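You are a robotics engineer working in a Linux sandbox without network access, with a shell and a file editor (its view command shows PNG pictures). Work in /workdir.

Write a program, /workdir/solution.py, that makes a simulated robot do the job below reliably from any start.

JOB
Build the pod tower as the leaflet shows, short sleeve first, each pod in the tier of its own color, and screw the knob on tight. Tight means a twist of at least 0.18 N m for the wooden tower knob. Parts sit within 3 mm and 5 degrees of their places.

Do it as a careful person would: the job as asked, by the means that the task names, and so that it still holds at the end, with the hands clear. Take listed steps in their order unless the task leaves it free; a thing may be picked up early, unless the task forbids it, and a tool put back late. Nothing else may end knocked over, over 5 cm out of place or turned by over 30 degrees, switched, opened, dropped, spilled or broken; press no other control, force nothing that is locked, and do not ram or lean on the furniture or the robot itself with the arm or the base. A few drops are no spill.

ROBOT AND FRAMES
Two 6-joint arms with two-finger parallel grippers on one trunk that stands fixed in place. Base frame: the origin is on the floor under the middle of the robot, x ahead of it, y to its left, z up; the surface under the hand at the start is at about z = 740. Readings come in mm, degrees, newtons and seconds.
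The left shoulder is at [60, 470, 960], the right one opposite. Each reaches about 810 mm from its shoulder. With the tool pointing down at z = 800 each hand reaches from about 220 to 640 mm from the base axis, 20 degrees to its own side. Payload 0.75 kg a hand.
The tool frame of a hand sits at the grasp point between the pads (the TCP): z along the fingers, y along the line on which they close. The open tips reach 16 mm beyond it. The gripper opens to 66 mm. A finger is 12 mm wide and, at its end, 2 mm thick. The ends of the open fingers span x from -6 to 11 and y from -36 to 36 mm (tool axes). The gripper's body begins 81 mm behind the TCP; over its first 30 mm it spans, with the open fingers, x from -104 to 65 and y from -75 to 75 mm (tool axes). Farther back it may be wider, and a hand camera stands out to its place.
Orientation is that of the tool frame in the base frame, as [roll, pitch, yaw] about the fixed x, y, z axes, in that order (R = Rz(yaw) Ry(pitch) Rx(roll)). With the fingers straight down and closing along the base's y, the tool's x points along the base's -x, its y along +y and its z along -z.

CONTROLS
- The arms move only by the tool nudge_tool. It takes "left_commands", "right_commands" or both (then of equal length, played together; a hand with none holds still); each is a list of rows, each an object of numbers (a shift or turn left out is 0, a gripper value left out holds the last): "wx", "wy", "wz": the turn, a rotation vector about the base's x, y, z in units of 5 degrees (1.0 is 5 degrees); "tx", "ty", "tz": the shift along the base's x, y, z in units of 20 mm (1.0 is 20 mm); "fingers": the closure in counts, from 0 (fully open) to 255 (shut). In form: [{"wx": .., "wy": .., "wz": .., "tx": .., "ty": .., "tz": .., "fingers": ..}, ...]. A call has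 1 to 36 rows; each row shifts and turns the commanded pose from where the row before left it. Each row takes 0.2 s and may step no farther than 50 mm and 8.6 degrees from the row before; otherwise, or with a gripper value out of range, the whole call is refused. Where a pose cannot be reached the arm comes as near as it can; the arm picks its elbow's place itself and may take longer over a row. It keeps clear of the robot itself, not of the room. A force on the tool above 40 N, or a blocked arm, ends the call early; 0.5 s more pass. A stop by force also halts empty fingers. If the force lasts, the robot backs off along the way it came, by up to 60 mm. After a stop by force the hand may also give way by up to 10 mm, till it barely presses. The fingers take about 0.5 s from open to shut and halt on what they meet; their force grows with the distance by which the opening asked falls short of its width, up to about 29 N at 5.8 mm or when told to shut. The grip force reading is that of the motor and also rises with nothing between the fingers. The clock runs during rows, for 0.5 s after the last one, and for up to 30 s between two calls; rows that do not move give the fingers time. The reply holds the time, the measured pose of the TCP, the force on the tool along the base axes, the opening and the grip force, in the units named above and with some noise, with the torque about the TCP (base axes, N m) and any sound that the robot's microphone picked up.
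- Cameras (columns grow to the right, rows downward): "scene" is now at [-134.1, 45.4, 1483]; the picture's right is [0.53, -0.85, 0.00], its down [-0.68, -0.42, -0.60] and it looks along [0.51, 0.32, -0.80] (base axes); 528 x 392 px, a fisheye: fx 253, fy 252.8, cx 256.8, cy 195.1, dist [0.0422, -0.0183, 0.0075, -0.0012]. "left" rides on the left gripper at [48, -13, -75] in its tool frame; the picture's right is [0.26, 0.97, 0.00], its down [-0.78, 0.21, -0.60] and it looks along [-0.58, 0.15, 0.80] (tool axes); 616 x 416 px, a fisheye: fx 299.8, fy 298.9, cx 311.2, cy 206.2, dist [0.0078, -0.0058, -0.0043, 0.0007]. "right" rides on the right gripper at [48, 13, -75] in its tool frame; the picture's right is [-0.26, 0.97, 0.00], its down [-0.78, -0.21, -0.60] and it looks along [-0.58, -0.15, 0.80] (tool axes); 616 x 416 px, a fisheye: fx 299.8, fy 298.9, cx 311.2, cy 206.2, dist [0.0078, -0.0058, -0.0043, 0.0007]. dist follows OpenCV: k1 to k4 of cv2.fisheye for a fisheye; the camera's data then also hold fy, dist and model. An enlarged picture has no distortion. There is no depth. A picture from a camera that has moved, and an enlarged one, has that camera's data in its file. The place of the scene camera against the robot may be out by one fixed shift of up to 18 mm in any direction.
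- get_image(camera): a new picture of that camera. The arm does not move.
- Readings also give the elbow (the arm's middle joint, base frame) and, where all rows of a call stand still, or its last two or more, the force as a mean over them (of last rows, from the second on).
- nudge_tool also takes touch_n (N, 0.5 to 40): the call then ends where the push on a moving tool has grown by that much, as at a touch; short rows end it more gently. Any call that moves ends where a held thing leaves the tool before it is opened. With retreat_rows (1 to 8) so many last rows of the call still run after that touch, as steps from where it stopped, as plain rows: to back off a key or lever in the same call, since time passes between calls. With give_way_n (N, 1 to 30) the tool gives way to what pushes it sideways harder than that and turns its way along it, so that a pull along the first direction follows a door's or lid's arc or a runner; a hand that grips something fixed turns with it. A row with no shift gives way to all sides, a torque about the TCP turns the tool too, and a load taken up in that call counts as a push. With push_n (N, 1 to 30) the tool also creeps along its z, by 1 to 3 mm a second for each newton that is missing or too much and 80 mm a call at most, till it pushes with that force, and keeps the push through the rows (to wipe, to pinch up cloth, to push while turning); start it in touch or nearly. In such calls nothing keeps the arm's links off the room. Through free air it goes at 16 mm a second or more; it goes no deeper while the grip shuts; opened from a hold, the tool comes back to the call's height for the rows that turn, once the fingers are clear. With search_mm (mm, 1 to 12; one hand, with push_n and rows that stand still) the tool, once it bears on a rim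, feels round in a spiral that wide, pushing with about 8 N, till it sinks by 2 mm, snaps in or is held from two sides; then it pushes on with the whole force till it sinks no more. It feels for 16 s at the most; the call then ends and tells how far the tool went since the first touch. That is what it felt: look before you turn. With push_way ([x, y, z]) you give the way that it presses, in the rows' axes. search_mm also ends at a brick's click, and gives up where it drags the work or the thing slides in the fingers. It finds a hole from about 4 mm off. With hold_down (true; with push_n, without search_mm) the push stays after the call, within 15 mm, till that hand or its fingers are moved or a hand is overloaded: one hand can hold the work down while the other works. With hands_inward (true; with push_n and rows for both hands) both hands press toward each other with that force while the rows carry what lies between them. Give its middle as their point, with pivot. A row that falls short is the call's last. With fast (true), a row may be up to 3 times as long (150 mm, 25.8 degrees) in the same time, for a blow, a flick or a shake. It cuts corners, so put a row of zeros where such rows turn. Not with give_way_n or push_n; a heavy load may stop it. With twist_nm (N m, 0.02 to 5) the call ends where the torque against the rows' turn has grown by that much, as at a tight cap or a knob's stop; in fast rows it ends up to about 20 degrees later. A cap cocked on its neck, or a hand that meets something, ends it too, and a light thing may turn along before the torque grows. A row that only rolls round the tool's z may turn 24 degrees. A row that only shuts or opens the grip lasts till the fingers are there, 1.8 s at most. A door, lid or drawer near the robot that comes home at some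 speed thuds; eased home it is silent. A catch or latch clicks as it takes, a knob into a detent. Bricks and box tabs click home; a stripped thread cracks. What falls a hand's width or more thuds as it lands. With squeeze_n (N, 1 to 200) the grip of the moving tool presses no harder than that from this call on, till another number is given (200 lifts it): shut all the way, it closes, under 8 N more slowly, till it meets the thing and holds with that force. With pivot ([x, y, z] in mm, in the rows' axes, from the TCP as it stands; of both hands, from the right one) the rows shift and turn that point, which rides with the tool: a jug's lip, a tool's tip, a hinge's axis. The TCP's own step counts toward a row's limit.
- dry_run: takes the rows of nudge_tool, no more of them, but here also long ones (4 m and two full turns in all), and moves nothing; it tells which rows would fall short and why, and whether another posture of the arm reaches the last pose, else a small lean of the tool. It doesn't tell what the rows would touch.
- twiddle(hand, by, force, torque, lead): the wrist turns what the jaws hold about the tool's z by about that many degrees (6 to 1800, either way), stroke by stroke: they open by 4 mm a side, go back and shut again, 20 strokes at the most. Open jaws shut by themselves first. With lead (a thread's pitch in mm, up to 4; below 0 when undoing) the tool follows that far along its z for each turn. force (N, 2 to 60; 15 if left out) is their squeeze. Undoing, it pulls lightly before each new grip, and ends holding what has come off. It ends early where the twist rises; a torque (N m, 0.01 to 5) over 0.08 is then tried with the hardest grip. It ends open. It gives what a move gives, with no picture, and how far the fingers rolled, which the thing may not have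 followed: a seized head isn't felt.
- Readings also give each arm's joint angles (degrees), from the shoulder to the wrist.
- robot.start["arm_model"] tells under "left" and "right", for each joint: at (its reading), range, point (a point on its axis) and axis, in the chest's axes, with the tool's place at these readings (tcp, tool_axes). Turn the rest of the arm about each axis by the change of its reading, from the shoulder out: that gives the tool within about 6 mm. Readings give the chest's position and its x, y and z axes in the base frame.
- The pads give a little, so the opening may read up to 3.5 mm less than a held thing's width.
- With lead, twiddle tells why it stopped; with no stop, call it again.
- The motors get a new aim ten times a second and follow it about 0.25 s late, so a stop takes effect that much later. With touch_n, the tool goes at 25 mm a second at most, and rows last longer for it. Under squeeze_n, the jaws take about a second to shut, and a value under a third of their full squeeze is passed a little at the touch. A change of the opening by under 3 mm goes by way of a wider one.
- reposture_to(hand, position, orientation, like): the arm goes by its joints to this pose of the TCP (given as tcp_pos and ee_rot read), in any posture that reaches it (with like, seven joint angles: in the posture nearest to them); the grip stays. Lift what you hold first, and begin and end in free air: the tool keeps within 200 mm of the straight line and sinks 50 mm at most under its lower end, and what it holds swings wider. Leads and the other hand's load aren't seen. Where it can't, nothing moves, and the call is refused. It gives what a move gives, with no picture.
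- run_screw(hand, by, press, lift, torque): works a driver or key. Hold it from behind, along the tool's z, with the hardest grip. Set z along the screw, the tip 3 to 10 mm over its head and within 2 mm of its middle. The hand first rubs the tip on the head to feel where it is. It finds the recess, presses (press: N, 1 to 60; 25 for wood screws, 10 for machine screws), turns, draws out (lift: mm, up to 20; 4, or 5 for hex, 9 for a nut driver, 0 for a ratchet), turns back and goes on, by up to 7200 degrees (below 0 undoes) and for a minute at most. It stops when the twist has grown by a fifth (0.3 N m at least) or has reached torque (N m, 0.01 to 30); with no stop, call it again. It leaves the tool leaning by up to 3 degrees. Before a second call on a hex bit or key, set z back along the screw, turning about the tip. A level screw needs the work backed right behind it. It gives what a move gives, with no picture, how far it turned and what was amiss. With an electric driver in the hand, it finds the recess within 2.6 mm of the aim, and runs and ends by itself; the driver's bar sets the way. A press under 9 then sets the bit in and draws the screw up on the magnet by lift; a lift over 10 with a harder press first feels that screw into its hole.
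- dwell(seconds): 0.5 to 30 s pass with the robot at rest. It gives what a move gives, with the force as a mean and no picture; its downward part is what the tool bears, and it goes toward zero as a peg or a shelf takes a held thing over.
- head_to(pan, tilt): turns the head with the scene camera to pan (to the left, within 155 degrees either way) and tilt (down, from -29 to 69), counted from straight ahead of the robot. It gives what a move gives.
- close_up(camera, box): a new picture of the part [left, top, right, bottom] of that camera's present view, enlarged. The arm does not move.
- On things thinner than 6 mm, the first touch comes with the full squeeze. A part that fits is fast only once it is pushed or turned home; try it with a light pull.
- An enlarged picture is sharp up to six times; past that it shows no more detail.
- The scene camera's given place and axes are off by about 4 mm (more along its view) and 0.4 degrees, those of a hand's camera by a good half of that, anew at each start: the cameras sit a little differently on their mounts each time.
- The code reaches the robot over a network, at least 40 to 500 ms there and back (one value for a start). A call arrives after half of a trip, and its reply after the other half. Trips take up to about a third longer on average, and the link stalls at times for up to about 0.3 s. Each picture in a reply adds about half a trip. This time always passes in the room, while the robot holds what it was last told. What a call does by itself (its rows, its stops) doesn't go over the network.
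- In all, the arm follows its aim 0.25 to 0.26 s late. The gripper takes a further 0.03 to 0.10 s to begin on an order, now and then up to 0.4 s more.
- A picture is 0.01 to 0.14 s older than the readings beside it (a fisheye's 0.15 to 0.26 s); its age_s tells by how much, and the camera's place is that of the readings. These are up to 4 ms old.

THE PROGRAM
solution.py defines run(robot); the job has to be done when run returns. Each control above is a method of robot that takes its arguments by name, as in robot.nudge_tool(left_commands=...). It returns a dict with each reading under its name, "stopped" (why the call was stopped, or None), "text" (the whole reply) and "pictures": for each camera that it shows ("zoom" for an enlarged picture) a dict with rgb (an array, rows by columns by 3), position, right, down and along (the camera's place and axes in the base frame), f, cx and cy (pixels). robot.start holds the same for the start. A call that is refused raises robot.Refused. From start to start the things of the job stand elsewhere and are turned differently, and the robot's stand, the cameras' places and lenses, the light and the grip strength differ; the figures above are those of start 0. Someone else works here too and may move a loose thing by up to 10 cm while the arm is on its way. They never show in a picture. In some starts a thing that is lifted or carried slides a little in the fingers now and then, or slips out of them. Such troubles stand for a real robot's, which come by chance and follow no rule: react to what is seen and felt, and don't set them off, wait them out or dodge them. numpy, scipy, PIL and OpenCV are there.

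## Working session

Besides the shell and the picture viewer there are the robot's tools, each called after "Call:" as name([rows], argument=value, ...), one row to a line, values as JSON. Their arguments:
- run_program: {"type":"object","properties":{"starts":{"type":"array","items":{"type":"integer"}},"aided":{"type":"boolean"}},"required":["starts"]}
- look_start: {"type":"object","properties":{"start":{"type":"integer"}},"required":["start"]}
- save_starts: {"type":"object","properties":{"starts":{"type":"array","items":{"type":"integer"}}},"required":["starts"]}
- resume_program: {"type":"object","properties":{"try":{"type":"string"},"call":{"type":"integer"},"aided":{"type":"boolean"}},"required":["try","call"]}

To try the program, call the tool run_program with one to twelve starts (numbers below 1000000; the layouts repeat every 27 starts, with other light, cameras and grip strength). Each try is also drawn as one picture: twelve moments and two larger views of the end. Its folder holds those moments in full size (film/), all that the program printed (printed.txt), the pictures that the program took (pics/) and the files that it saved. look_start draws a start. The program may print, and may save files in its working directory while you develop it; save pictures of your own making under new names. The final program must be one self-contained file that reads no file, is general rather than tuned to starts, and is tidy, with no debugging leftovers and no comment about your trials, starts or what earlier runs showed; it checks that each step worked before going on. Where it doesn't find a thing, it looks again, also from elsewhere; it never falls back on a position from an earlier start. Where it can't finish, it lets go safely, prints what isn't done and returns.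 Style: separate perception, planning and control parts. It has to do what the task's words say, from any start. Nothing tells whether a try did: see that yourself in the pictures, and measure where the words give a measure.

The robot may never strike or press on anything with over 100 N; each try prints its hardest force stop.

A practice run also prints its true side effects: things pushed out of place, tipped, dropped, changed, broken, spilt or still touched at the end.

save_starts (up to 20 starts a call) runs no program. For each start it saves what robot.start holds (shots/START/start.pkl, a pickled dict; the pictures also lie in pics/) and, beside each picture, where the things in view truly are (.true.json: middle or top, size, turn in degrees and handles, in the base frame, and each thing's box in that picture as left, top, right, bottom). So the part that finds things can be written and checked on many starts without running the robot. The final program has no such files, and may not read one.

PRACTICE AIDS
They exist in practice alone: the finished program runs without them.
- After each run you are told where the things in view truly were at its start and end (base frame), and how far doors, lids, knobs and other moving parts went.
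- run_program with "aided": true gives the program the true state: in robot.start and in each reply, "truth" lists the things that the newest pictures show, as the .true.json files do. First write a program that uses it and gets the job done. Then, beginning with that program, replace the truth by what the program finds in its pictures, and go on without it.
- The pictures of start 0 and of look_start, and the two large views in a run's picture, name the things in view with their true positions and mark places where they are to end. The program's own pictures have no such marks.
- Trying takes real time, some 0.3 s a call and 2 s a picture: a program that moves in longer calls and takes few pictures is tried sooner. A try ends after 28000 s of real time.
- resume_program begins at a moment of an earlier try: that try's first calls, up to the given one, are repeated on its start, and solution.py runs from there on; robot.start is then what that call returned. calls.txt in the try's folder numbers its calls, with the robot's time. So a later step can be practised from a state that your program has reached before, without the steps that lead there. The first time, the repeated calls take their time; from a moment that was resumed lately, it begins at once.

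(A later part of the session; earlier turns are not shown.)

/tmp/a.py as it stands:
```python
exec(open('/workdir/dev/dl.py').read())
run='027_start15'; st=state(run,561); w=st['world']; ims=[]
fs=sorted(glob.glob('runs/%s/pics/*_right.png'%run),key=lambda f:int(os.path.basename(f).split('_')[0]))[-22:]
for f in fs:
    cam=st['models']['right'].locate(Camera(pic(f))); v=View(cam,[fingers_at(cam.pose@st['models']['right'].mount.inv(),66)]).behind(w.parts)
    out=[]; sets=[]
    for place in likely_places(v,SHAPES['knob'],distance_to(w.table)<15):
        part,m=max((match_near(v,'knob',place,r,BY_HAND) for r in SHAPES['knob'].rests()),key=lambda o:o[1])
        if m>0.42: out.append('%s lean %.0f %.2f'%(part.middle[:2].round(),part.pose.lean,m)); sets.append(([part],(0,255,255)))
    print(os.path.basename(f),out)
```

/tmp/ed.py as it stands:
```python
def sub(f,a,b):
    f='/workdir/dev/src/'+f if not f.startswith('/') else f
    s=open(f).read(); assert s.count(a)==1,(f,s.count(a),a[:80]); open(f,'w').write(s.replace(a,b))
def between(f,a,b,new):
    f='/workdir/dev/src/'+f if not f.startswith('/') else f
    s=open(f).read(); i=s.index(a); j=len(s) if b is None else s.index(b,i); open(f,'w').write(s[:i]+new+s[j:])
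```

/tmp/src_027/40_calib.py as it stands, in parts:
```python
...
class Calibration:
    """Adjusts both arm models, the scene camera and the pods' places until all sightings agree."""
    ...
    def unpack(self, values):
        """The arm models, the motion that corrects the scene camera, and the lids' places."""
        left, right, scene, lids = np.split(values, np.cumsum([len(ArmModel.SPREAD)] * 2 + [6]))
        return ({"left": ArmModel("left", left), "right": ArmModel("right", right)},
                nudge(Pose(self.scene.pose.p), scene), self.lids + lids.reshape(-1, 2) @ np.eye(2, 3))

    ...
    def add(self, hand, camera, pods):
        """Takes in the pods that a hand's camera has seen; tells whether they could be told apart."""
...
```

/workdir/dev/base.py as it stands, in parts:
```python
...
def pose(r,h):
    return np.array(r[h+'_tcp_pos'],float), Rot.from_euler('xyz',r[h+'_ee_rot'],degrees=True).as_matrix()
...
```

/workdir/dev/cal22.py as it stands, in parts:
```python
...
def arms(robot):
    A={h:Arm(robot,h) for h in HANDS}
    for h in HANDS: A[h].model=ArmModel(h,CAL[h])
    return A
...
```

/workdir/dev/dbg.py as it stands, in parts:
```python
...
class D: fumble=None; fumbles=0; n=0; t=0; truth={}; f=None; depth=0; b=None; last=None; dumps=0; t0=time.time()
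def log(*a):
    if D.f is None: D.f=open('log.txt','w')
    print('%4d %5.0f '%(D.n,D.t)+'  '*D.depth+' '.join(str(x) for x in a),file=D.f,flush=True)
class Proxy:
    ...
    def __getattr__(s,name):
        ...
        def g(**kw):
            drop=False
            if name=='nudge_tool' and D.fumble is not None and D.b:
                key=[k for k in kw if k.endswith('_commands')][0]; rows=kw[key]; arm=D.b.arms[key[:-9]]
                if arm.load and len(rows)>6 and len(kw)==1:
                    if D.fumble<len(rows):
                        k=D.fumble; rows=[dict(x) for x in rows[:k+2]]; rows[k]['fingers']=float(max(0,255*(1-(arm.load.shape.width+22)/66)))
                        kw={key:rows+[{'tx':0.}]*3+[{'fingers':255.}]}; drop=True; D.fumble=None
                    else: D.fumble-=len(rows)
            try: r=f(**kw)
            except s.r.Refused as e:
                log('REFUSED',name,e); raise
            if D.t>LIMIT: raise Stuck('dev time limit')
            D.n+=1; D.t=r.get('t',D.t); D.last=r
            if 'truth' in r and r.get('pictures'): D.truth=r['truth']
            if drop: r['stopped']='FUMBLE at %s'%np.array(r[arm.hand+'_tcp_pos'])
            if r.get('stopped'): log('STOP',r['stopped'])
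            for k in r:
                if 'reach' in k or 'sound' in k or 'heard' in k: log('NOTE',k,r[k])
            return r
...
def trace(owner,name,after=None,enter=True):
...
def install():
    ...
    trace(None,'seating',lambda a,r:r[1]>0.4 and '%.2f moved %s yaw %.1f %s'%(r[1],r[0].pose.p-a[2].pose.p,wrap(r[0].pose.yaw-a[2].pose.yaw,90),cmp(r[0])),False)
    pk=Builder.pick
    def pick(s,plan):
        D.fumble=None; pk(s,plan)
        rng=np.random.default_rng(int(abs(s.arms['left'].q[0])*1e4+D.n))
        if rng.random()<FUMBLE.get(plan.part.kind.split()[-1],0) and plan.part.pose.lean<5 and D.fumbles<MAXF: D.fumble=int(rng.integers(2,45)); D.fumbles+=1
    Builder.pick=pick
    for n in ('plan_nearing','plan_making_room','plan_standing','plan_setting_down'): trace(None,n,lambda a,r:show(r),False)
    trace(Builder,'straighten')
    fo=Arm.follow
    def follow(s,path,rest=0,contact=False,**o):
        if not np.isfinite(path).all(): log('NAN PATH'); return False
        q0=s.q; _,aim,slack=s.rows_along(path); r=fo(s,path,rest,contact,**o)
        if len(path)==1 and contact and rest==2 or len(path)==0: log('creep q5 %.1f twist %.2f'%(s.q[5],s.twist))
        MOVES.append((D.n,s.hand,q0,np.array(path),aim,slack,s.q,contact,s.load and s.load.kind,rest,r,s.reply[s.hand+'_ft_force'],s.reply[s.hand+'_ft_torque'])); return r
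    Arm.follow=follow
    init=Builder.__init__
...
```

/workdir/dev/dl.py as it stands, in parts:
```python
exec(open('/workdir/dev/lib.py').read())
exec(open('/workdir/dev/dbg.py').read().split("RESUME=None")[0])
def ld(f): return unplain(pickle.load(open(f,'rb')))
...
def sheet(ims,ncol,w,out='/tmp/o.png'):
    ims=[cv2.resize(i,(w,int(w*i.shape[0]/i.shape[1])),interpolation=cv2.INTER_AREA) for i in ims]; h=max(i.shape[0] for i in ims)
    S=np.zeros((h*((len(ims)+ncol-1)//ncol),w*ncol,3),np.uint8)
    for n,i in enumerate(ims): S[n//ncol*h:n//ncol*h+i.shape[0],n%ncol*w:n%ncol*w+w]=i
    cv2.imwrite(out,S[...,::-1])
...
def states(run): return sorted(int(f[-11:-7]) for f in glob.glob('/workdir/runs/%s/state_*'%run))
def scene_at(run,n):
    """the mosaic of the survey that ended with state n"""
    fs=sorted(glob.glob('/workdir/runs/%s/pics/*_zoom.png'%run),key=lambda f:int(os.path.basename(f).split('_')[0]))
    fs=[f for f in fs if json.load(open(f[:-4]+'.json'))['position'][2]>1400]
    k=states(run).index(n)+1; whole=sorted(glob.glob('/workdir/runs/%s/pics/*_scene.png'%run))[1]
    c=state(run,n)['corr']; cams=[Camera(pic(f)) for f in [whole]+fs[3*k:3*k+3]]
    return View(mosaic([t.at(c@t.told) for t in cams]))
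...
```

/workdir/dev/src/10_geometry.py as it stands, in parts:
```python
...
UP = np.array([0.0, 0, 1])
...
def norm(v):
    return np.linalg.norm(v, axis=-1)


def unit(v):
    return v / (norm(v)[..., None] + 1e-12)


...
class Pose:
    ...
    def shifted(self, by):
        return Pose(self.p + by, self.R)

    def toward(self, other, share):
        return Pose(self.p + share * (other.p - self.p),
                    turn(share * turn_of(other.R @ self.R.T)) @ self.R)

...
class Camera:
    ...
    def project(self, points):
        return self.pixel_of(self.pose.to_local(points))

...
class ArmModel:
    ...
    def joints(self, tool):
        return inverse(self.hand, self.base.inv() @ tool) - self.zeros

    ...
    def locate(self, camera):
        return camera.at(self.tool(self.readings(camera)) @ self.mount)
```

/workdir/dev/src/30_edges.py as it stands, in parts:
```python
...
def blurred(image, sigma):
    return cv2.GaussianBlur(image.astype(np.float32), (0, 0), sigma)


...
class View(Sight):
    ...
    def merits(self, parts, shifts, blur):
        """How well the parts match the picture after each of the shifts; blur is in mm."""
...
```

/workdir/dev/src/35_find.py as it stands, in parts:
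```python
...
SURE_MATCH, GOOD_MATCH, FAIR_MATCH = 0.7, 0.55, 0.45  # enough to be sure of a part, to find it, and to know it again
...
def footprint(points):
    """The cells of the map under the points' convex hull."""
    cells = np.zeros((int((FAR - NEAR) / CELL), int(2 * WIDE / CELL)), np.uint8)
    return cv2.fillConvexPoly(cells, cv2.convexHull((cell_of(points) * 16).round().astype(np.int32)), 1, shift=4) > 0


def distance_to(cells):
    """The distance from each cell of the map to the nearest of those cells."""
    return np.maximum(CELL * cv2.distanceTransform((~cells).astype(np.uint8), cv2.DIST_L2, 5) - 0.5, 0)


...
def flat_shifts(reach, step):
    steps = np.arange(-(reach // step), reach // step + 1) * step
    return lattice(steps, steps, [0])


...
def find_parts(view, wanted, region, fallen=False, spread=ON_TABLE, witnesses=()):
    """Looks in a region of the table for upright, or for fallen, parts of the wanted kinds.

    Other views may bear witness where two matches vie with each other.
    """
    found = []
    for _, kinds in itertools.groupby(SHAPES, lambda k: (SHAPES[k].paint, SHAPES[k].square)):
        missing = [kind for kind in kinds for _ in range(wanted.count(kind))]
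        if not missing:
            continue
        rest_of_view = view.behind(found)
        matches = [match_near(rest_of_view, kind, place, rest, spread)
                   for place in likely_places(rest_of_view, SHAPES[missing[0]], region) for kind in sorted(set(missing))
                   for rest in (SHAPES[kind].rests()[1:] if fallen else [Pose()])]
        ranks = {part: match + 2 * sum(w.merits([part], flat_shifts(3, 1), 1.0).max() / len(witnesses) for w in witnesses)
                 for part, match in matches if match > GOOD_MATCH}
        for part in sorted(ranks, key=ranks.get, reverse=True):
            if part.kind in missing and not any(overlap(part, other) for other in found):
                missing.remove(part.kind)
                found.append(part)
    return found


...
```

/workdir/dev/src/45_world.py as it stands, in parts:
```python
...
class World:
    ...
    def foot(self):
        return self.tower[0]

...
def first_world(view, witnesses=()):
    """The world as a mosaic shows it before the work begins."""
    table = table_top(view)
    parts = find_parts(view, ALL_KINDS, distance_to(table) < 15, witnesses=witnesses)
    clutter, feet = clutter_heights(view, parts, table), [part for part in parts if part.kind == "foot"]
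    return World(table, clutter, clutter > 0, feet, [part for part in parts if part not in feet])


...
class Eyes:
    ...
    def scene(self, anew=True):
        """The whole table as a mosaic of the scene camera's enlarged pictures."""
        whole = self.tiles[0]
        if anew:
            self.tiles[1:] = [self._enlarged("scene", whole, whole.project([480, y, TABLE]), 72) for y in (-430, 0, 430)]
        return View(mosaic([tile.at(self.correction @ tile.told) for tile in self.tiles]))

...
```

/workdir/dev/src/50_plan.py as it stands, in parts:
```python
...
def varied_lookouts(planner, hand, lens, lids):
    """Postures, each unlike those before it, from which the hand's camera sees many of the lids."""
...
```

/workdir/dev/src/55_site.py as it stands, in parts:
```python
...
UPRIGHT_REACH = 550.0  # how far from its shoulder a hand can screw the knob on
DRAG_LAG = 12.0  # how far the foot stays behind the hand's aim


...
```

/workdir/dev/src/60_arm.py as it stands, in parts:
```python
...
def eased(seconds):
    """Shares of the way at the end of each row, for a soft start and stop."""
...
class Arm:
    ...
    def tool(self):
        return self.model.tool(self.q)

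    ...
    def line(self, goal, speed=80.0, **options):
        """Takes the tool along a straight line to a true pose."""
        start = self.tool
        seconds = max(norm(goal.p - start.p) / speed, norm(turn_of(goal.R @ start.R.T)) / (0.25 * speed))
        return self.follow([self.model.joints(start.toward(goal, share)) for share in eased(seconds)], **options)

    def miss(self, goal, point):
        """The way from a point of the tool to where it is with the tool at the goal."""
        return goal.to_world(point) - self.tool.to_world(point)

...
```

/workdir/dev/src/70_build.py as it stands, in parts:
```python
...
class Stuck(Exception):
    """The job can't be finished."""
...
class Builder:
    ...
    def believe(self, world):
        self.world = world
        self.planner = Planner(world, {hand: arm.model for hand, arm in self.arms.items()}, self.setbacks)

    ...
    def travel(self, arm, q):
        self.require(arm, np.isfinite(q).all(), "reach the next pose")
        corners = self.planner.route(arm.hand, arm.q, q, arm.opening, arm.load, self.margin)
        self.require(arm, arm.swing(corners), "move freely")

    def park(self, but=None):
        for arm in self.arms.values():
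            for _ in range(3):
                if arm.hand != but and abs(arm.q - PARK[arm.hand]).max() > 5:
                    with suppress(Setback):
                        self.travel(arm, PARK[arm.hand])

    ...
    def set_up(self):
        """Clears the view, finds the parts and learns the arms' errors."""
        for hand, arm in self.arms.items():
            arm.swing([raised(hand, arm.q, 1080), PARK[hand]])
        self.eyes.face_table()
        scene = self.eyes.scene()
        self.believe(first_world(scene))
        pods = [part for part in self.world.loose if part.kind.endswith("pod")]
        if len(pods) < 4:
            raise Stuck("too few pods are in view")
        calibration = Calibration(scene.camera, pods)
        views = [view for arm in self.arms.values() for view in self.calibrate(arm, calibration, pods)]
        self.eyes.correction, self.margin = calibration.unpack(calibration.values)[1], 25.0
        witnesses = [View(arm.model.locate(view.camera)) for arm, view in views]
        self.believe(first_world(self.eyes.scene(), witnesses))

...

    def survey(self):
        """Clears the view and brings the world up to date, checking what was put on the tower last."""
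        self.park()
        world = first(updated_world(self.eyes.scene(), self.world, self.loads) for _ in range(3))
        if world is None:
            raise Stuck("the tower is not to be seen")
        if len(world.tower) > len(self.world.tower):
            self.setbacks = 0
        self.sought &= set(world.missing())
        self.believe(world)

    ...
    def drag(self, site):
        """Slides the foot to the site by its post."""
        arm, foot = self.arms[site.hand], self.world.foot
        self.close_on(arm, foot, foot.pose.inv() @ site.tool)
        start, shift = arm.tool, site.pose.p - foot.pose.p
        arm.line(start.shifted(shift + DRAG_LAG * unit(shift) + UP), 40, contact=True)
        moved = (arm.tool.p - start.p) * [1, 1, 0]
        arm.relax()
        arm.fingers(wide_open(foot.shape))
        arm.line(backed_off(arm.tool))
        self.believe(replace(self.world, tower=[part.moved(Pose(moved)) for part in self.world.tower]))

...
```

```bash
cd /workdir; python - <<'E'
exec(open('/tmp/ed.py').read())
sub('35_find.py','''        ranks = {part: match + 2 * sum(w.merits([part], flat_shifts(3, 1), 1.0).max() / len(witnesses) for w in witnesses)
                 for part, match in matches if match > GOOD_MATCH}
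''','''        ranks = {part: match for part, match in matches if match > GOOD_MATCH}
        for witness in map(View, witnesses):
            for part in ranks:
                ranks[part] += 2 * witness.merits([part], flat_shifts(3, 1), 1.0).max() / len(witnesses)
''')
sub('35_find.py','Other views may bear witness','Other cameras may bear witness')
between('70_build.py','''        scene = self.eyes.scene()
        self.believe(first_world(scene))''','''    def survey''','''        self.believe(first_world(self.eyes.scene()))
        pods = [part for part in self.world.loose if part.kind.endswith("pod")]
        if len(pods) < 4:
            raise Stuck("too few pods are in view")
        calibration = Calibration(self.eyes.scene(anew=False).camera, pods)
        shots = [(arm, camera) for arm in self.arms.values() for camera in self.calibrate(arm, calibration, pods)]
        self.eyes.correction, self.margin = calibration.unpack(calibration.values)[1], 25.0
        self.believe(first_world(self.eyes.scene(), [arm.model.locate(camera) for arm, camera in shots]))

    def calibrate(self, arm, calibration, pods):
        """Looks at the pods from varied postures; gives the pictures that were of use."""
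        region = distance_to(np.any([footprint(pod.corners) for pod in pods], axis=0)) < 70
        postures = varied_lookouts(self.planner, arm.hand, self.eyes.lenses[arm.hand], calibration.lids)
        cameras = []
        for q in itertools.islice(postures, 14):
            with suppress(Setback):
                self.travel(arm, q)
                view = self.eyes.hand(arm)
                seen = find_parts(view, [pod.kind for pod in pods], region, spread=(8, 8, 8, 2, 2, 5))
                cameras += [view.camera] * calibration.add(arm.hand, view.camera, seen)
                for hand, model in calibration.unpack(calibration.values)[0].items():
                    self.arms[hand].model = model
            if len(cameras) == 7:
                break
        self.believe(self.world)
        self.park()
        if len(cameras) < 4:
            raise Stuck(f"the {arm.hand} hand's camera doesn't find the pods")
        return cameras

''')
sub('60_arm.py','''    def miss(self, goal, point):''','''    def haul(self, goal):
        """Drags something heavy to a pose, leading the soft joints by as much as they have fallen short."""
        lead = np.zeros(6)
        for _ in range(4):
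            start = self.tool
            shares = eased(max(norm(goal.p - start.p) / 40, 1.0))
            path = [self.model.joints(start.toward(goal, share)) + min(row / 4, 1) * lead for row, share in enumerate(shares, 1)]
            if not self.follow(path, contact=True) or norm(goal.p - self.tool.p) < 8:
                break
            lead = np.clip(lead + 0.9 * (self.model.joints(goal) - self.q), -8, 8)

    def miss(self, goal, point):''')
sub('70_build.py','''        start, shift = arm.tool, site.pose.p - foot.pose.p
        arm.line(start.shifted(shift + DRAG_LAG * unit(shift) + UP), 40, contact=True)
''','''        start = arm.tool
        arm.haul(start.shifted(site.pose.p - foot.pose.p + UP))
''')
sub('55_site.py','''DRAG_LAG = 12.0  # how far the foot stays behind the hand's aim
''','')
d='/workdir/dev/dbg.py'
sub(d,"k=D.fumble; rows=","k=min(D.fumble,29); rows=")
sub(d,"    trace(Builder,'straighten')","    trace(Builder,'straighten'); trace(Arm,'haul',lambda a,r:'miss %s'%(a[0].tool.p-a[1].p),False)")
E
sed -i 's/views.append(v)/views.append(v.camera)/; s/wit=\[View(v.camera) for v in views\]/wit=views; del scene,v/; $d' /tmp/a.py; python /tmp/a.py | tail -n 3
cat > /tmp/b.py <<'E'
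exec(open('/workdir/dev/dl.py').read())
ims=[]
for run,n,c in (('029_start25',185,(383,84,760)),('029_start7',None,(404,-333,756)),('029_start7',100,(560,-160,760)),('029_start4',623,(447,197,750))):
    S=states(run)
    if n is None: n=[s for s in S if s>[int(l.split()[0]) for l in open('runs/%s/log.txt'%run) if 'FUMBLE' in l][1]][0]
    a,b=scene_at(run,S[S.index(n)-1]),scene_at(run,n); px=tuple(b.camera.project(np.array(c,float)).tolist())
    d=norm(blurred(b.image-a.image,1.5)); print(run,n,np.percentile(d,[50,90,99]))
    ims+=[cv2.getRectSubPix(x,(260,260),px) for x in (a.camera.rgb,b.camera.rgb,np.repeat(np.clip(d*600,0,255).astype(np.uint8)[...,None],3,2))]
sheet(ims,6,260)
E
python /tmp/b.py
```

```text
right14 peak 270 rss 270
wit peak 270 rss 257
second peak 292 rss 292
029_start25 185 [0.  0.  0.1]Traceback (most recent call last):
  File "/tmp/b.py", line 5, in <module>
    if n is None: n=[s for s in S if s>[int(l.split()[0]) for l in open('runs/%s/log.txt'%run) if 'FUMBLE' in l][1]][0]
                                       ~~~~~~~~~~~~~~~~~~~~~~~~~~~~~~~~~~~~~~~~~~~~~~~~~~~~~~~~~~~~~~~~~~~~~~~~~^^^
IndexError: list index out of range
```

View /tmp/o.png

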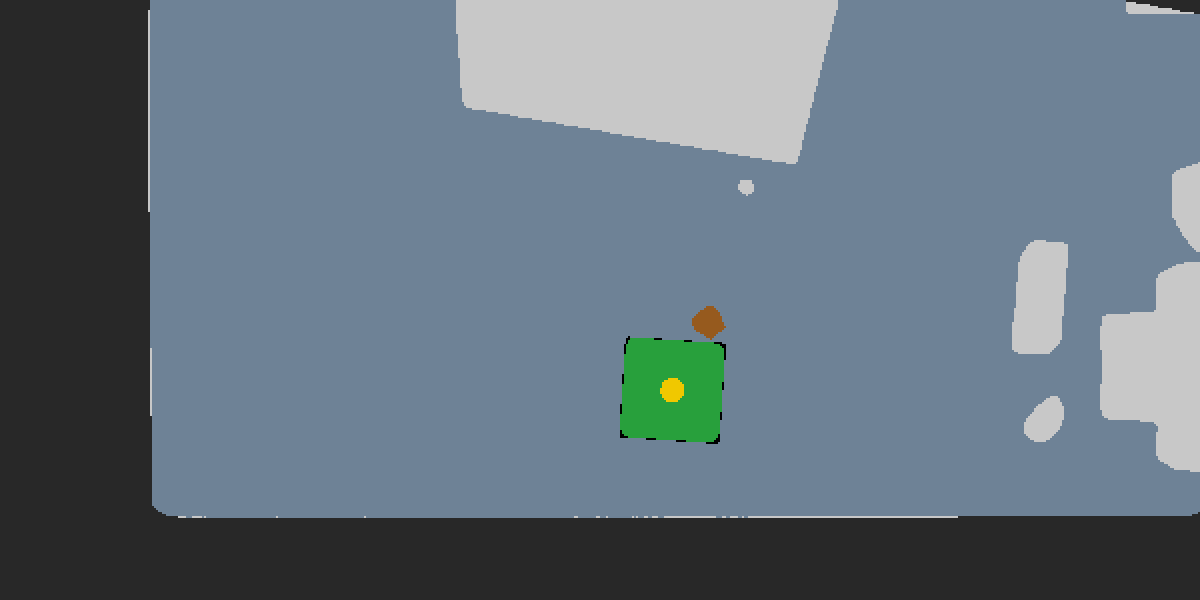

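```bash
cd /workdir; awk '$1>=109 && $1<=150' runs/029_start7/log.txt | sed 's/| foot err[^|]*//' | cut -c1-190 | tail -n 16; sed -i "s/if 'FUMBLE' in l\]\[1\]/if 'slipped' in l][1]/" /tmp/b.py; python /tmp/b.py
```

```text
 124   350 survey  => tower 1 loose 13 missing ['short sleeve'] | TRUE short sleeve [([404.0, -333.0, 756.0], 90)] | FALLEN red pod@[ 553.3 -177.8  755.4] lean 75 | FALLEN knob@[ 565.1 -122.
 124   350 seek short sleeve
 132   382 survey  => tower 1 loose 13 missing ['short sleeve'] | TRUE short sleeve [([404.0, -333.0, 756.0], 90)] | FALLEN red pod@[ 553.2 -177.7  755.4] lean 75 | FALLEN knob@[ 565.  -122.
 132   382 choose_site  => Site([343.7 -30.4 740. ] None []) 
 132   382   plan_standing  => None 
 132   382 plan_nearing  => None (2s)
 132   382 seek short sleeve
 137   418 pick T(short sleeve@[ 209.  -196.9  750.8] tilt30 cost2.4 Pl(right post [343.7 -30.4 754. ] rel32))
 140   426   sight_part short sleeve@[ 209.  -196.9  750.8] => 0.05 moved [-8.7 -7.9 -0.1] err [-198.1  141.    -5.3] lean 90.0/90 
 140   426   SETBACK the short sleeve is no longer where it was
 144   433 survey  => tower 1 loose 13 missing ['short sleeve'] | TRUE short sleeve [([404.0, -333.0, 756.0], 90)] | FALLEN red pod@[ 553.1 -177.7  755.4] lean 75 | FALLEN knob@[ 565.2 -122.
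 144   433 choose_site  => Site([343.6 -30.4 740. ] None []) 
 144   433   plan_standing  => None 
 144   433 plan_nearing  => None (2s)
 144   433 seek short sleeve
 149   470 pick T(short sleeve@[ 209.2 -196.5  750.7] tilt25 cost2.2 Pl(right post [343.6 -30.4 754. ] rel47))
029_start25 185 [0.  0.  0.1]
029_start7 124 [0.  0.  0.1]
029_start7 100 [0.  0.  0.2]
029_start4 623 [0.  0.  0.2]
```

View /tmp/o.png

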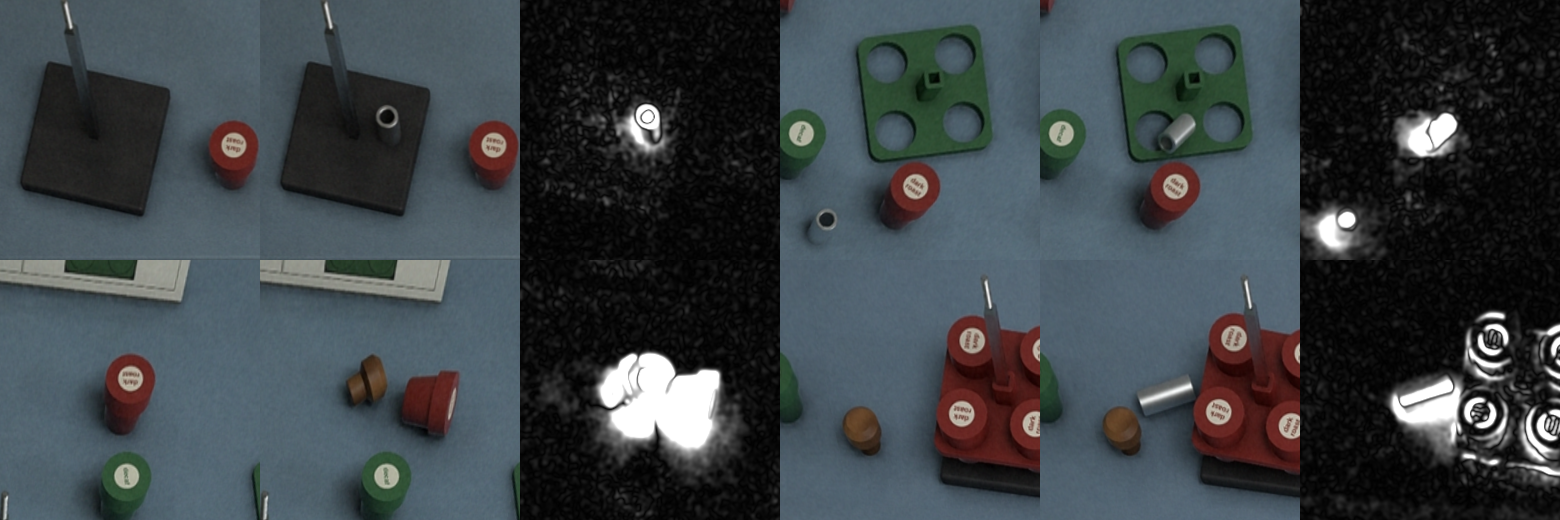

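```bash
cd /workdir/dev/src; wc -l *; cat 00_head* 10_geometry* 20_parts*
```

```text
    17 00_head.py
   235 10_geometry.py
   246 20_parts.py
   190 30_edges.py
   151 35_find.py
    63 40_calib.py
   239 45_world.py
   342 50_plan.py
   166 55_site.py
   162 60_arm.py
   444 70_build.py
  2255 total
"""Builds the pod tower: short sleeve, red tier, red pods, long sleeve, green tier,
green pods, ferrule and knob, on the post of the foot.

Lengths are in mm and angles in degrees, in the robot's base frame, unless noted.
"""
import copy
import itertools
from collections import Counter
from contextlib import suppress
from dataclasses import dataclass, replace

import cv2
import numpy as np
from scipy.optimize import least_squares, linear_sum_assignment
from scipy.spatial import ConvexHull
from scipy.spatial.transform import Rotation


# ======================================================================================
# Geometry: poses, cameras and the arms' kinematics
# ======================================================================================

HANDS = ("left", "right")
SIDE = {"left": 1.0, "right": -1.0}
SHOULDER = {hand: np.array([60.0, 470.0 * SIDE[hand], 960.0]) for hand in HANDS}
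UPPER_ARM = np.array([59.6, 0.0, 300.0])
FOREARM = 300.0
WRIST_TO_TCP = 199.7
FLANGE_TO_TOOL = np.array([[0.0, 0, 1], [0, 1, 0], [-1, 0, 0]])
TOOL_DOWN = np.diag([-1.0, 1, -1])
TABLE = 740.0
FULL_OPENING = 66.0
UP = np.array([0.0, 0, 1])


def rx(degrees):
    c, s = np.cos(np.radians(degrees)), np.sin(np.radians(degrees))
    return np.array([[1, 0, 0], [0, c, -s], [0, s, c]])


def ry(degrees):
    c, s = np.cos(np.radians(degrees)), np.sin(np.radians(degrees))
    return np.array([[c, 0, s], [0, 1, 0], [-s, 0, c]])


def rz(degrees):
    c, s = np.cos(np.radians(degrees)), np.sin(np.radians(degrees))
    return np.array([[c, -s, 0], [s, c, 0], [0, 0, 1]])


def turn(vector):
    """The rotation matrix of a rotation vector in degrees."""
    return cv2.Rodrigues(np.radians(np.asarray(vector, float)))[0]


def turn_of(matrix):
    """The rotation vector, in degrees, of a rotation matrix."""
    return Rotation.from_matrix(matrix).as_rotvec(degrees=True)


def norm(v):
    return np.linalg.norm(v, axis=-1)


def unit(v):
    return v / (norm(v)[..., None] + 1e-12)


def heading(v):
    return np.degrees(np.arctan2(v[1], v[0]))


def angle_between(a, b):
    return np.degrees(np.arccos(np.clip(unit(a) @ unit(b), -1, 1)))


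def wrap(angle, period=360.0):
    return (angle + period / 2) % period - period / 2


def ring(radius, z=0.0, count=32):
    a = np.linspace(0, 2 * np.pi, count, endpoint=False)
    return np.stack([radius * np.cos(a), radius * np.sin(a), np.full(count, float(z))], 1)


class Pose:
    """A rigid placement, or a stack of them: position p and axes R (as columns)."""

    def __init__(self, p=(0, 0, 0), R=None):
        self.p = np.array(p, float)
        self.R = np.eye(3) if R is None else np.array(R, float)

    @staticmethod
    def stack(poses):
        return Pose([pose.p for pose in poses], [pose.R for pose in poses])

    def __getitem__(self, index):
        return Pose(self.p[index], self.R[index])

    def __matmul__(self, other):
        return Pose(self.p + (self.R @ other.p[..., None])[..., 0], self.R @ other.R)

    def inv(self):
        return Pose(-self.R.T @ self.p, self.R.T)

    def to_world(self, points):
        return np.asarray(points, float) @ self.R.T + self.p

    def to_local(self, points):
        return (np.asarray(points, float) - self.p) @ self.R

    def shifted(self, by):
        return Pose(self.p + by, self.R)

    def toward(self, other, share):
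        return Pose(self.p + share * (other.p - self.p),
                    turn(share * turn_of(other.R @ self.R.T)) @ self.R)

    @property
    def yaw(self):
        return heading(self.R[:, 0])

    @property
    def lean(self):
        return angle_between(self.R[:, 2], UP)


def tool_axes(azimuth, tilt, roll=0.0):
    """Fingers down, then leaning their tips by tilt toward the azimuth."""
    return rz(azimuth) @ ry(-tilt) @ TOOL_DOWN @ rz(roll)


class Camera:
    """A picture with its lens and the pose from which it was taken."""

    def __init__(self, picture):
        axes = np.array([picture["right"], picture["down"], picture["along"]], float).T
        u, _, v = np.linalg.svd(axes)
        self.told = self.pose = Pose(picture["position"], u @ v)
        self.focal = np.array([picture["f"], picture.get("fy", picture["f"])], float)
        self.centre = np.array([picture["cx"], picture["cy"]], float)
        self.dist = picture.get("dist")
        self.rgb = picture["rgb"]
        self.size = np.array(self.rgb.shape[1::-1])

    def at(self, pose):
        moved = copy.copy(self)
        moved.pose = pose
        return moved

    def _spread(self, angle):
        return 1 + sum(k * angle ** (2 * i + 2) for i, k in enumerate(self.dist))

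    def pixel_of(self, local):
        if self.dist is None:
            flat = local[..., :2] / np.maximum(local[..., 2:], 1e-3)
        else:
            r = norm(local[..., :2]) + 1e-9
            angle = np.arctan2(r, local[..., 2])
            flat = local[..., :2] * (angle * self._spread(angle) / r)[..., None]
        return flat * self.focal + self.centre

    def project(self, points):
        return self.pixel_of(self.pose.to_local(points))

    def ray(self, pixels):
        flat = (np.asarray(pixels, float) - self.centre) / self.focal
        if self.dist is not None:
            r = norm(flat) + 1e-9
            angle = r
            for _ in range(6):
                angle = r / self._spread(angle)
            local = np.concatenate([flat * (np.sin(angle) / r)[..., None], np.cos(angle)[..., None]], -1)
        else:
            local = unit(np.concatenate([flat, np.ones_like(flat[..., :1])], -1))
        return local @ self.pose.R.T

    def on_level(self, pixels, z):
        ray = self.ray(pixels)
        return self.pose.p + ray * ((z - self.pose.p[2]) / ray[..., 2])[..., None]

    def shows(self, pixels, margin=0):
        return np.all((pixels >= margin) & (pixels <= self.size - 1 - margin), axis=-1)


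def arm_points(hand, q):
    """Elbow, wrist and tool pose of the nominal arm at six joint angles."""
    s = -SIDE[hand]
    R = rz(s * q[0]) @ ry(q[1])
    elbow = SHOULDER[hand] + R @ UPPER_ARM
    R = R @ ry(q[2] - 90)
    wrist = elbow + FOREARM * R[:, 0]
    R = R @ rx(s * q[3]) @ ry(q[4]) @ rx(s * q[5])
    return elbow, wrist, Pose(wrist + WRIST_TO_TCP * R[:, 0], R @ FLANGE_TO_TOOL)


def forward(hand, q):
    return arm_points(hand, q)[2]


def inverse(hand, tool):
    """Joint angles of the nominal arm, elbow up and wrist bent down; NaN out of reach."""
    s = -SIDE[hand]
    wrist = tool.p - WRIST_TO_TCP * tool.R[..., 2] - SHOULDER[hand]
    x, y, z = np.moveaxis(wrist, -1, 0)
    upper = norm(UPPER_ARM)
    span = np.where((norm(wrist) > 100) & (norm(wrist) < upper + FOREARM), norm(wrist), np.nan)
    azimuth, slope = np.arctan2(y, x), np.arctan2(np.hypot(x, y), z)
    rising = slope - np.arccos((span ** 2 + upper ** 2 - FOREARM ** 2) / (2 * span * upper))
    falling = slope + np.arccos((span ** 2 + FOREARM ** 2 - upper ** 2) / (2 * span * FOREARM))
    shoulder = rising - np.arctan2(UPPER_ARM[0], UPPER_ARM[2])
    along = np.stack([np.sin(falling) * np.cos(azimuth), np.sin(falling) * np.sin(azimuth), np.cos(falling)], -1)
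    across = np.stack([-np.sin(azimuth), np.cos(azimuth), 0 * azimuth], -1)
    m = np.stack([along, across, np.cross(along, across)], -2) @ tool.R @ FLANGE_TO_TOOL.T
    return np.degrees(np.stack([s * azimuth, shoulder, falling - shoulder, s * np.arctan2(m[..., 1, 0], -m[..., 2, 0]),
                                np.arccos(np.clip(m[..., 0, 0], -1, 1)), s * np.arctan2(m[..., 0, 1], m[..., 0, 2])], -1))


HAND_CAMERA = {
    "left": Pose([48.0, -12.46, -75.45], turn(np.degrees([-0.5444, -0.4187, 1.2652]))),
    "right": Pose([48.0, 12.46, -75.45], turn(np.degrees([-0.4482, -0.5833, 1.7599]))),
}


class ArmModel:
    """Where a hand and its camera truly are, given the joint readings."""

    # Spread of the joints' zeros, the base's shift and lean, the camera's shift and turn.
    SPREAD = np.array([2, 1, 1, 4, 3, 4] + [5, 5, 4] + [0.4, 0.4] + [3, 3, 3] + [0.3, 0.3, 0.3])

    def __init__(self, hand, errors=None):
        errors = np.zeros(len(self.SPREAD)) if errors is None else np.asarray(errors, float)
        self.hand = hand
        self.zeros = errors[:6]
        lean = turn([errors[9], errors[10], 0])
        self.base = Pose(SHOULDER[hand] + errors[6:9] - lean @ SHOULDER[hand], lean)
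        mount = HAND_CAMERA[hand]
        self.mount = Pose(mount.p + errors[11:14], turn(errors[14:17]) @ mount.R)

    def tool(self, q):
        return self.base @ forward(self.hand, q + self.zeros)

    def joints(self, tool):
        return inverse(self.hand, self.base.inv() @ tool) - self.zeros

    def readings(self, camera):
        """The joint readings at which a picture of the hand's camera was taken."""
        return inverse(self.hand, camera.told @ HAND_CAMERA[self.hand].inv())

    def locate(self, camera):
        return camera.at(self.tool(self.readings(camera)) @ self.mount)


# ======================================================================================
# Shapes of the parts and of the gripper
# ======================================================================================


def rounded_square(half, corner, z, count=48):
    """Points round a square with rounded corners."""
    along = np.linspace(-1, 1, count // 4 - 2) * (half - corner)
    arc = np.radians([30, 60])
    side = np.r_[np.stack([np.full_like(along, half), along], 1),
                 half - corner + corner * np.stack([np.cos(arc), np.sin(arc)], 1)]
    side = np.c_[side, np.full(len(side), float(z))]
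    return np.concatenate([side @ rz(a).T for a in (0, 90, 180, 270)])


def lattice(*axes):
    """All points with coordinates from the given lists."""
    return np.array(list(itertools.product(*axes)), float)


class Solid:
    """A convex body, given by its corners."""

    def __init__(self, corners):
        self.corners = np.asarray(corners, float)
        self.planes = np.unique(ConvexHull(self.corners).equations.round(5), axis=0)

    def hides(self, points, eye, margin):
        """Which of the points the body, grown by the margin, hides from the eye."""
        outside = points @ self.planes[:, :3].T + self.planes[:, 3] - margin
        rate = (eye - points) @ self.planes[:, :3].T
        share = -outside / np.where(abs(rate) < 1e-9, 1e-9, rate)
        enter = np.where(rate < 0, share, 0).max(1)
        leave = np.where(rate >= 0, share, 1).min(1)
        return np.maximum(enter, 0) < leave


class Shape:
    """A part's body and the edges that show in pictures; its origin is the middle of its underside.

    The fingers take it at the height pinch, where it is width wide; aim tells how exactly it has to
    meet the stud. A square part looks the same every 90 degrees, a two-way part also upside down.
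    """

    def __init__(self, paint, height, radius, pinch=0.0, width=0.0, aim=0.5, square=False, two_way=False):
        self.paint, self.height, self.radius, self.aim = paint, height, radius, aim
        self.pinch, self.width, self.square, self.two_way = pinch, width, square, two_way
        self.solids, self.cones, self.curves, self.spots = [], [], [], {}

    def loop(self, points):
        self.curves.append((points, unit(np.roll(points, -1, 0) - np.roll(points, 1, 0))))
        return self

    def rim(self, radius, z, centre=(0, 0), count=32):
        return self.loop(ring(radius, z, min(count, int(4 * radius))) + [*centre, 0])

    def cone(self, r0, z0, r1, z1, lower=True, upper=True):
        self.solids.append(Solid(np.r_[ring(r0, z0, 20), ring(r1, z1, 20)]))
        self.cones.append((r0, z0, r1, z1))
        for radius, z, sharp in ((r0, z0, lower), (r1, z1, upper)):
            if sharp:
                self.rim(radius, z)
        return self

    def slab(self, half, corner, z0, z1, count=48):
        self.solids.append(Solid(np.r_[rounded_square(half, corner, z0, 16), rounded_square(half, corner, z1, 16)]))
        return self.loop(rounded_square(half, corner, z0, count)).loop(rounded_square(half, corner, z1, count))

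    def post(self, half, z0, z1):
        self.solids.append(Solid(lattice((-half, half), (-half, half), (z0, z1))))
        for x, y in lattice((-half, half), (-half, half)):
            self.curves.append((np.linspace([x, y, z0 + 2], [x, y, z1 - 2], 16), np.tile(UP, (16, 1))))
        return self

    def showing(self, paint, *points):
        """Names points of the surface that bear the paint."""
        self.spots[paint] = np.concatenate(points)
        return self

    @property
    def corners(self):
        return np.concatenate([solid.corners for solid in self.solids])

    @property
    def cloud(self):
        """Points all through the body."""
        outline, middle = np.concatenate([points[::2] for points, _ in self.curves]), self.height / 2 * UP
        return np.concatenate([outline * [share, share, 1] for share in (1, 0.7, 0.4, 0.1)] + [[middle]])

    def hides(self, points, eye, margin):
        return np.any([solid.hides(points, eye, margin) for solid in self.solids], axis=0)

    def edges(self, eye):
        """Points of the edges and outlines that an eye sees, with their directions."""
        curves = list(self.curves)
        for r0, z0, r1, z1 in self.cones:
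            cosine = (r0 - (r0 - r1) / (z1 - z0) * (eye[2] - z0)) / max(norm(eye[:2]), 1e-6)
            shares = np.linspace(0, 1, min(int(z1 - z0) // 2, 14) + 2)[1:-1, None]
            for sign in (1, -1) if abs(cosine) < 1 else ():
                out = rz(heading(eye) + sign * np.degrees(np.arccos(cosine)))[:, 0]
                low, high = r0 * out + z0 * UP, r1 * out + z1 * UP
                curves.append((low + shares * (high - low), np.tile(unit(high - low), (len(shares), 1))))
        points, tangents = (np.concatenate(column) for column in zip(*curves))
        seen = ~self.hides(points, eye, -0.4)
        return points[seen], tangents[seen]

    def flips(self):
        """The turns, end over end, after which it looks the same."""
        return [Pose(), Pose([0, 0, self.height], ry(180))][:1 + self.two_way]

    def rests(self):
        """The ways in which it can lie on a level, with its middle over the origin; upright first."""
        rests = [Pose()]
        if not self.square:
            outline = np.unique([(side * r, z) for r0, z0, r1, z1 in self.cones
                                 for r, z in ((r0, z0), (r1, z1)) for side in (1, -1)], axis=0)
            hull = ConvexHull(outline)
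            for ends, (out, up, offset) in zip(hull.simplices, hull.equations):
                wide = norm(outline[ends[0]] - outline[ends[1]]) > 6
                if wide and (out > 0.01 or (up > 0.99 and not self.two_way)):
                    axes = ry(90 + np.degrees(np.arctan2(up, out)))
                    rests.append(Pose([-axes[0, 2] * self.height / 2, 0, -offset], axes))
        return rests


HOLES = 34.0 * np.array([[1, 1], [-1, 1], [-1, -1], [1, -1]])
FOOT_PLATE, TIER_PLATE, POD_BODY, POST_TOP = 14.0, 5.0, 28.0, 169.0


def sleeve_shape(length):
    shape = Shape("steel", length, 10.5, length - 13, 21, aim=1.2, two_way=True)
    shape.cone(10.5, 0.2, 10.5, length - 0.2).rim(6.9, length - 0.4).rim(6.9, 0.4)
    shape.showing("steel", ring(10.5, 6, 10), ring(10.5, length - 6, 10))
    return shape.showing("dark", ring(3, 0, 8), ring(3, length, 8))


def tier_shape(paint):
    shape = Shape(paint, 24, 82, 16.5, 19, aim=0.6, square=True).slab(61, 12, 0, TIER_PLATE, 64)
    shape.slab(9.4, 4, TIER_PLATE, 24, 24).loop(rounded_square(5, 0.5, 24, 20))
    for hole in HOLES:
        shape.rim(20.3, TIER_PLATE, hole, 20)
    bar = lattice(np.linspace(-54, 54, 9), (-6, 6), [TIER_PLATE])
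    return shape.showing(paint, bar, bar @ rz(90))


def pod_shape(paint):
    shape = Shape(paint, 44, 23, 38.5, 46).cone(15.4, 0, 19.7, POD_BODY, upper=False).cone(22.8, POD_BODY, 22.8, 44)
    shape.showing(paint, ring(17, 44, 12), ring(22.8, 36, 10), ring(17.6, 14, 10), ring(9, 0, 6))
    return shape.rim(11.6, 44).showing("pale", ring(8.5, 44, 10))


SHAPES = {
    "foot": Shape("dark", POST_TOP, 87, 75, 9, square=True).slab(61.8, 4, 0.7, FOOT_PLATE - 0.7, 80)
    .post(4.45, FOOT_PLATE, 138).cone(2.85, 143, 2.85, POST_TOP - 0.6, lower=False)
    .showing("dark", rounded_square(52, 4, FOOT_PLATE, 32)),
    "red tier": tier_shape("red"),
    "green tier": tier_shape("green"),
    "red pod": pod_shape("red"),
    "green pod": pod_shape("green"),
    "knob": Shape("wood", 34, 17, 23.5, 34).cone(11, 0, 11, 18, upper=False).cone(17, 18, 17, 29)
    .cone(17, 29, 12, 34, lower=False).showing("wood", ring(8, 34, 10), ring(14.5, 31.5, 10), ring(14, 18, 10)),
    "ferrule": Shape("brass", 12, 14, 6, 28, two_way=True).cone(14, 0, 14, 12).rim(3.6, 11.6).rim(3.6, 0.4)
    .showing("brass", ring(9.5, 12, 12), ring(9.5, 0, 12)),
    "long sleeve": sleeve_shape(54),
    "short sleeve": sleeve_shape(28),
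}


def leaflet_steps():
    """The leaflet's steps: a kind of part, the kind that bears it, and its seats in the bearer's frame."""
    steps, level = [], FOOT_PLATE
    for kind in ("short sleeve", "red tier", "long sleeve", "green tier", "ferrule", "knob"):
        steps.append((kind, "foot", [Pose([0, 0, level])]))
        if kind.endswith("tier"):
            steps.append((kind.replace("tier", "pod"), kind, [Pose([*hole, TIER_PLATE - POD_BODY]) for hole in HOLES]))
        level += SHAPES[kind].height
    return steps


STEPS = leaflet_steps()
ALL_KINDS = ["foot"] + [kind for kind, _, seats in STEPS for _ in seats]


class Part:
    """One thing of the job and where it is thought to be."""

    def __init__(self, kind, pose, shape=None):
        self.kind, self.pose = kind, pose
        self.shape = shape or SHAPES[kind]

    def at(self, pose):
        return Part(self.kind, pose, self.shape)

    def moved(self, motion):
        return self.at(motion @ self.pose)

    @property
    def middle(self):
        return self.pose.to_world([0, 0, self.shape.height / 2])

    @property
    def corners(self):
        return self.pose.to_world(self.shape.corners)

    def hides(self, points, eye, margin):
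        return self.shape.hides(self.pose.to_local(points), self.pose.to_local(eye), margin)


# Cuts through a finger: where along the tool's z, from and to along its x, from and to out from the opening.
FINGER = np.array([[16, -4, 8, 0.5, 2.5], [-40, -18, 20, 6, 20], [-52, -25, 32, 7.5, 25], [-78, -25, 34, 9, 38]])
PADS = np.array([2.0, 0, 8])  # where in the tool's frame a part is pinched
TIPS = np.array([0.5, 0, 11.5])  # and where, if the reach is short


def fingers_at(tool, opening):
    """The two fingers, as a thing that may hide others."""
    shape = Shape("dark", 0, 110)
    for side in (1, -1):
        cuts = [lattice(cut[1:3], side * (opening / 2 + cut[3:]), cut[:1]) for cut in FINGER]
        shape.solids += [Solid(np.concatenate(cuts[:2])), Solid(np.concatenate(cuts[1:]))]
    return Part("fingers", tool, shape)


def finger_points():
    """Points on the outside of the shut fingers."""
    points = []
    for z in np.arange(16, -79, -5.0):
        x0, x1, inner, outer = (np.interp(-z, -FINGER[:, 0], column) for column in FINGER.T[1:])
        points.append(lattice(np.linspace(x0, x1, int(x1 - x0) // 8 + 2), (-outer, -inner, inner, outer), [z]))
    return np.concatenate(points)


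def body_points():
    """Points on the gripper's rail, motor, two cameras and wrist."""
    boxes = (((-24, 30), (-75, 75), (-106, -78)), ((-42, 18), (-20, 20), (-133, -85)),
             ((-114, -42), (-21, 21), (-130, -90)), ((30, 67), (-26, 26), (-110, -72)),
             ((-32, 32), (-32, 32), (-235, -110)))
    points = []
    for box in boxes:
        inside = lattice(*(np.linspace(low, high, (high - low) // 13 + 2) for low, high in box))
        points.append(inside[(inside[..., None] == box).any((1, 2))])
    return np.concatenate(points)


FINGER_POINTS, BODY_POINTS = finger_points(), body_points()
```

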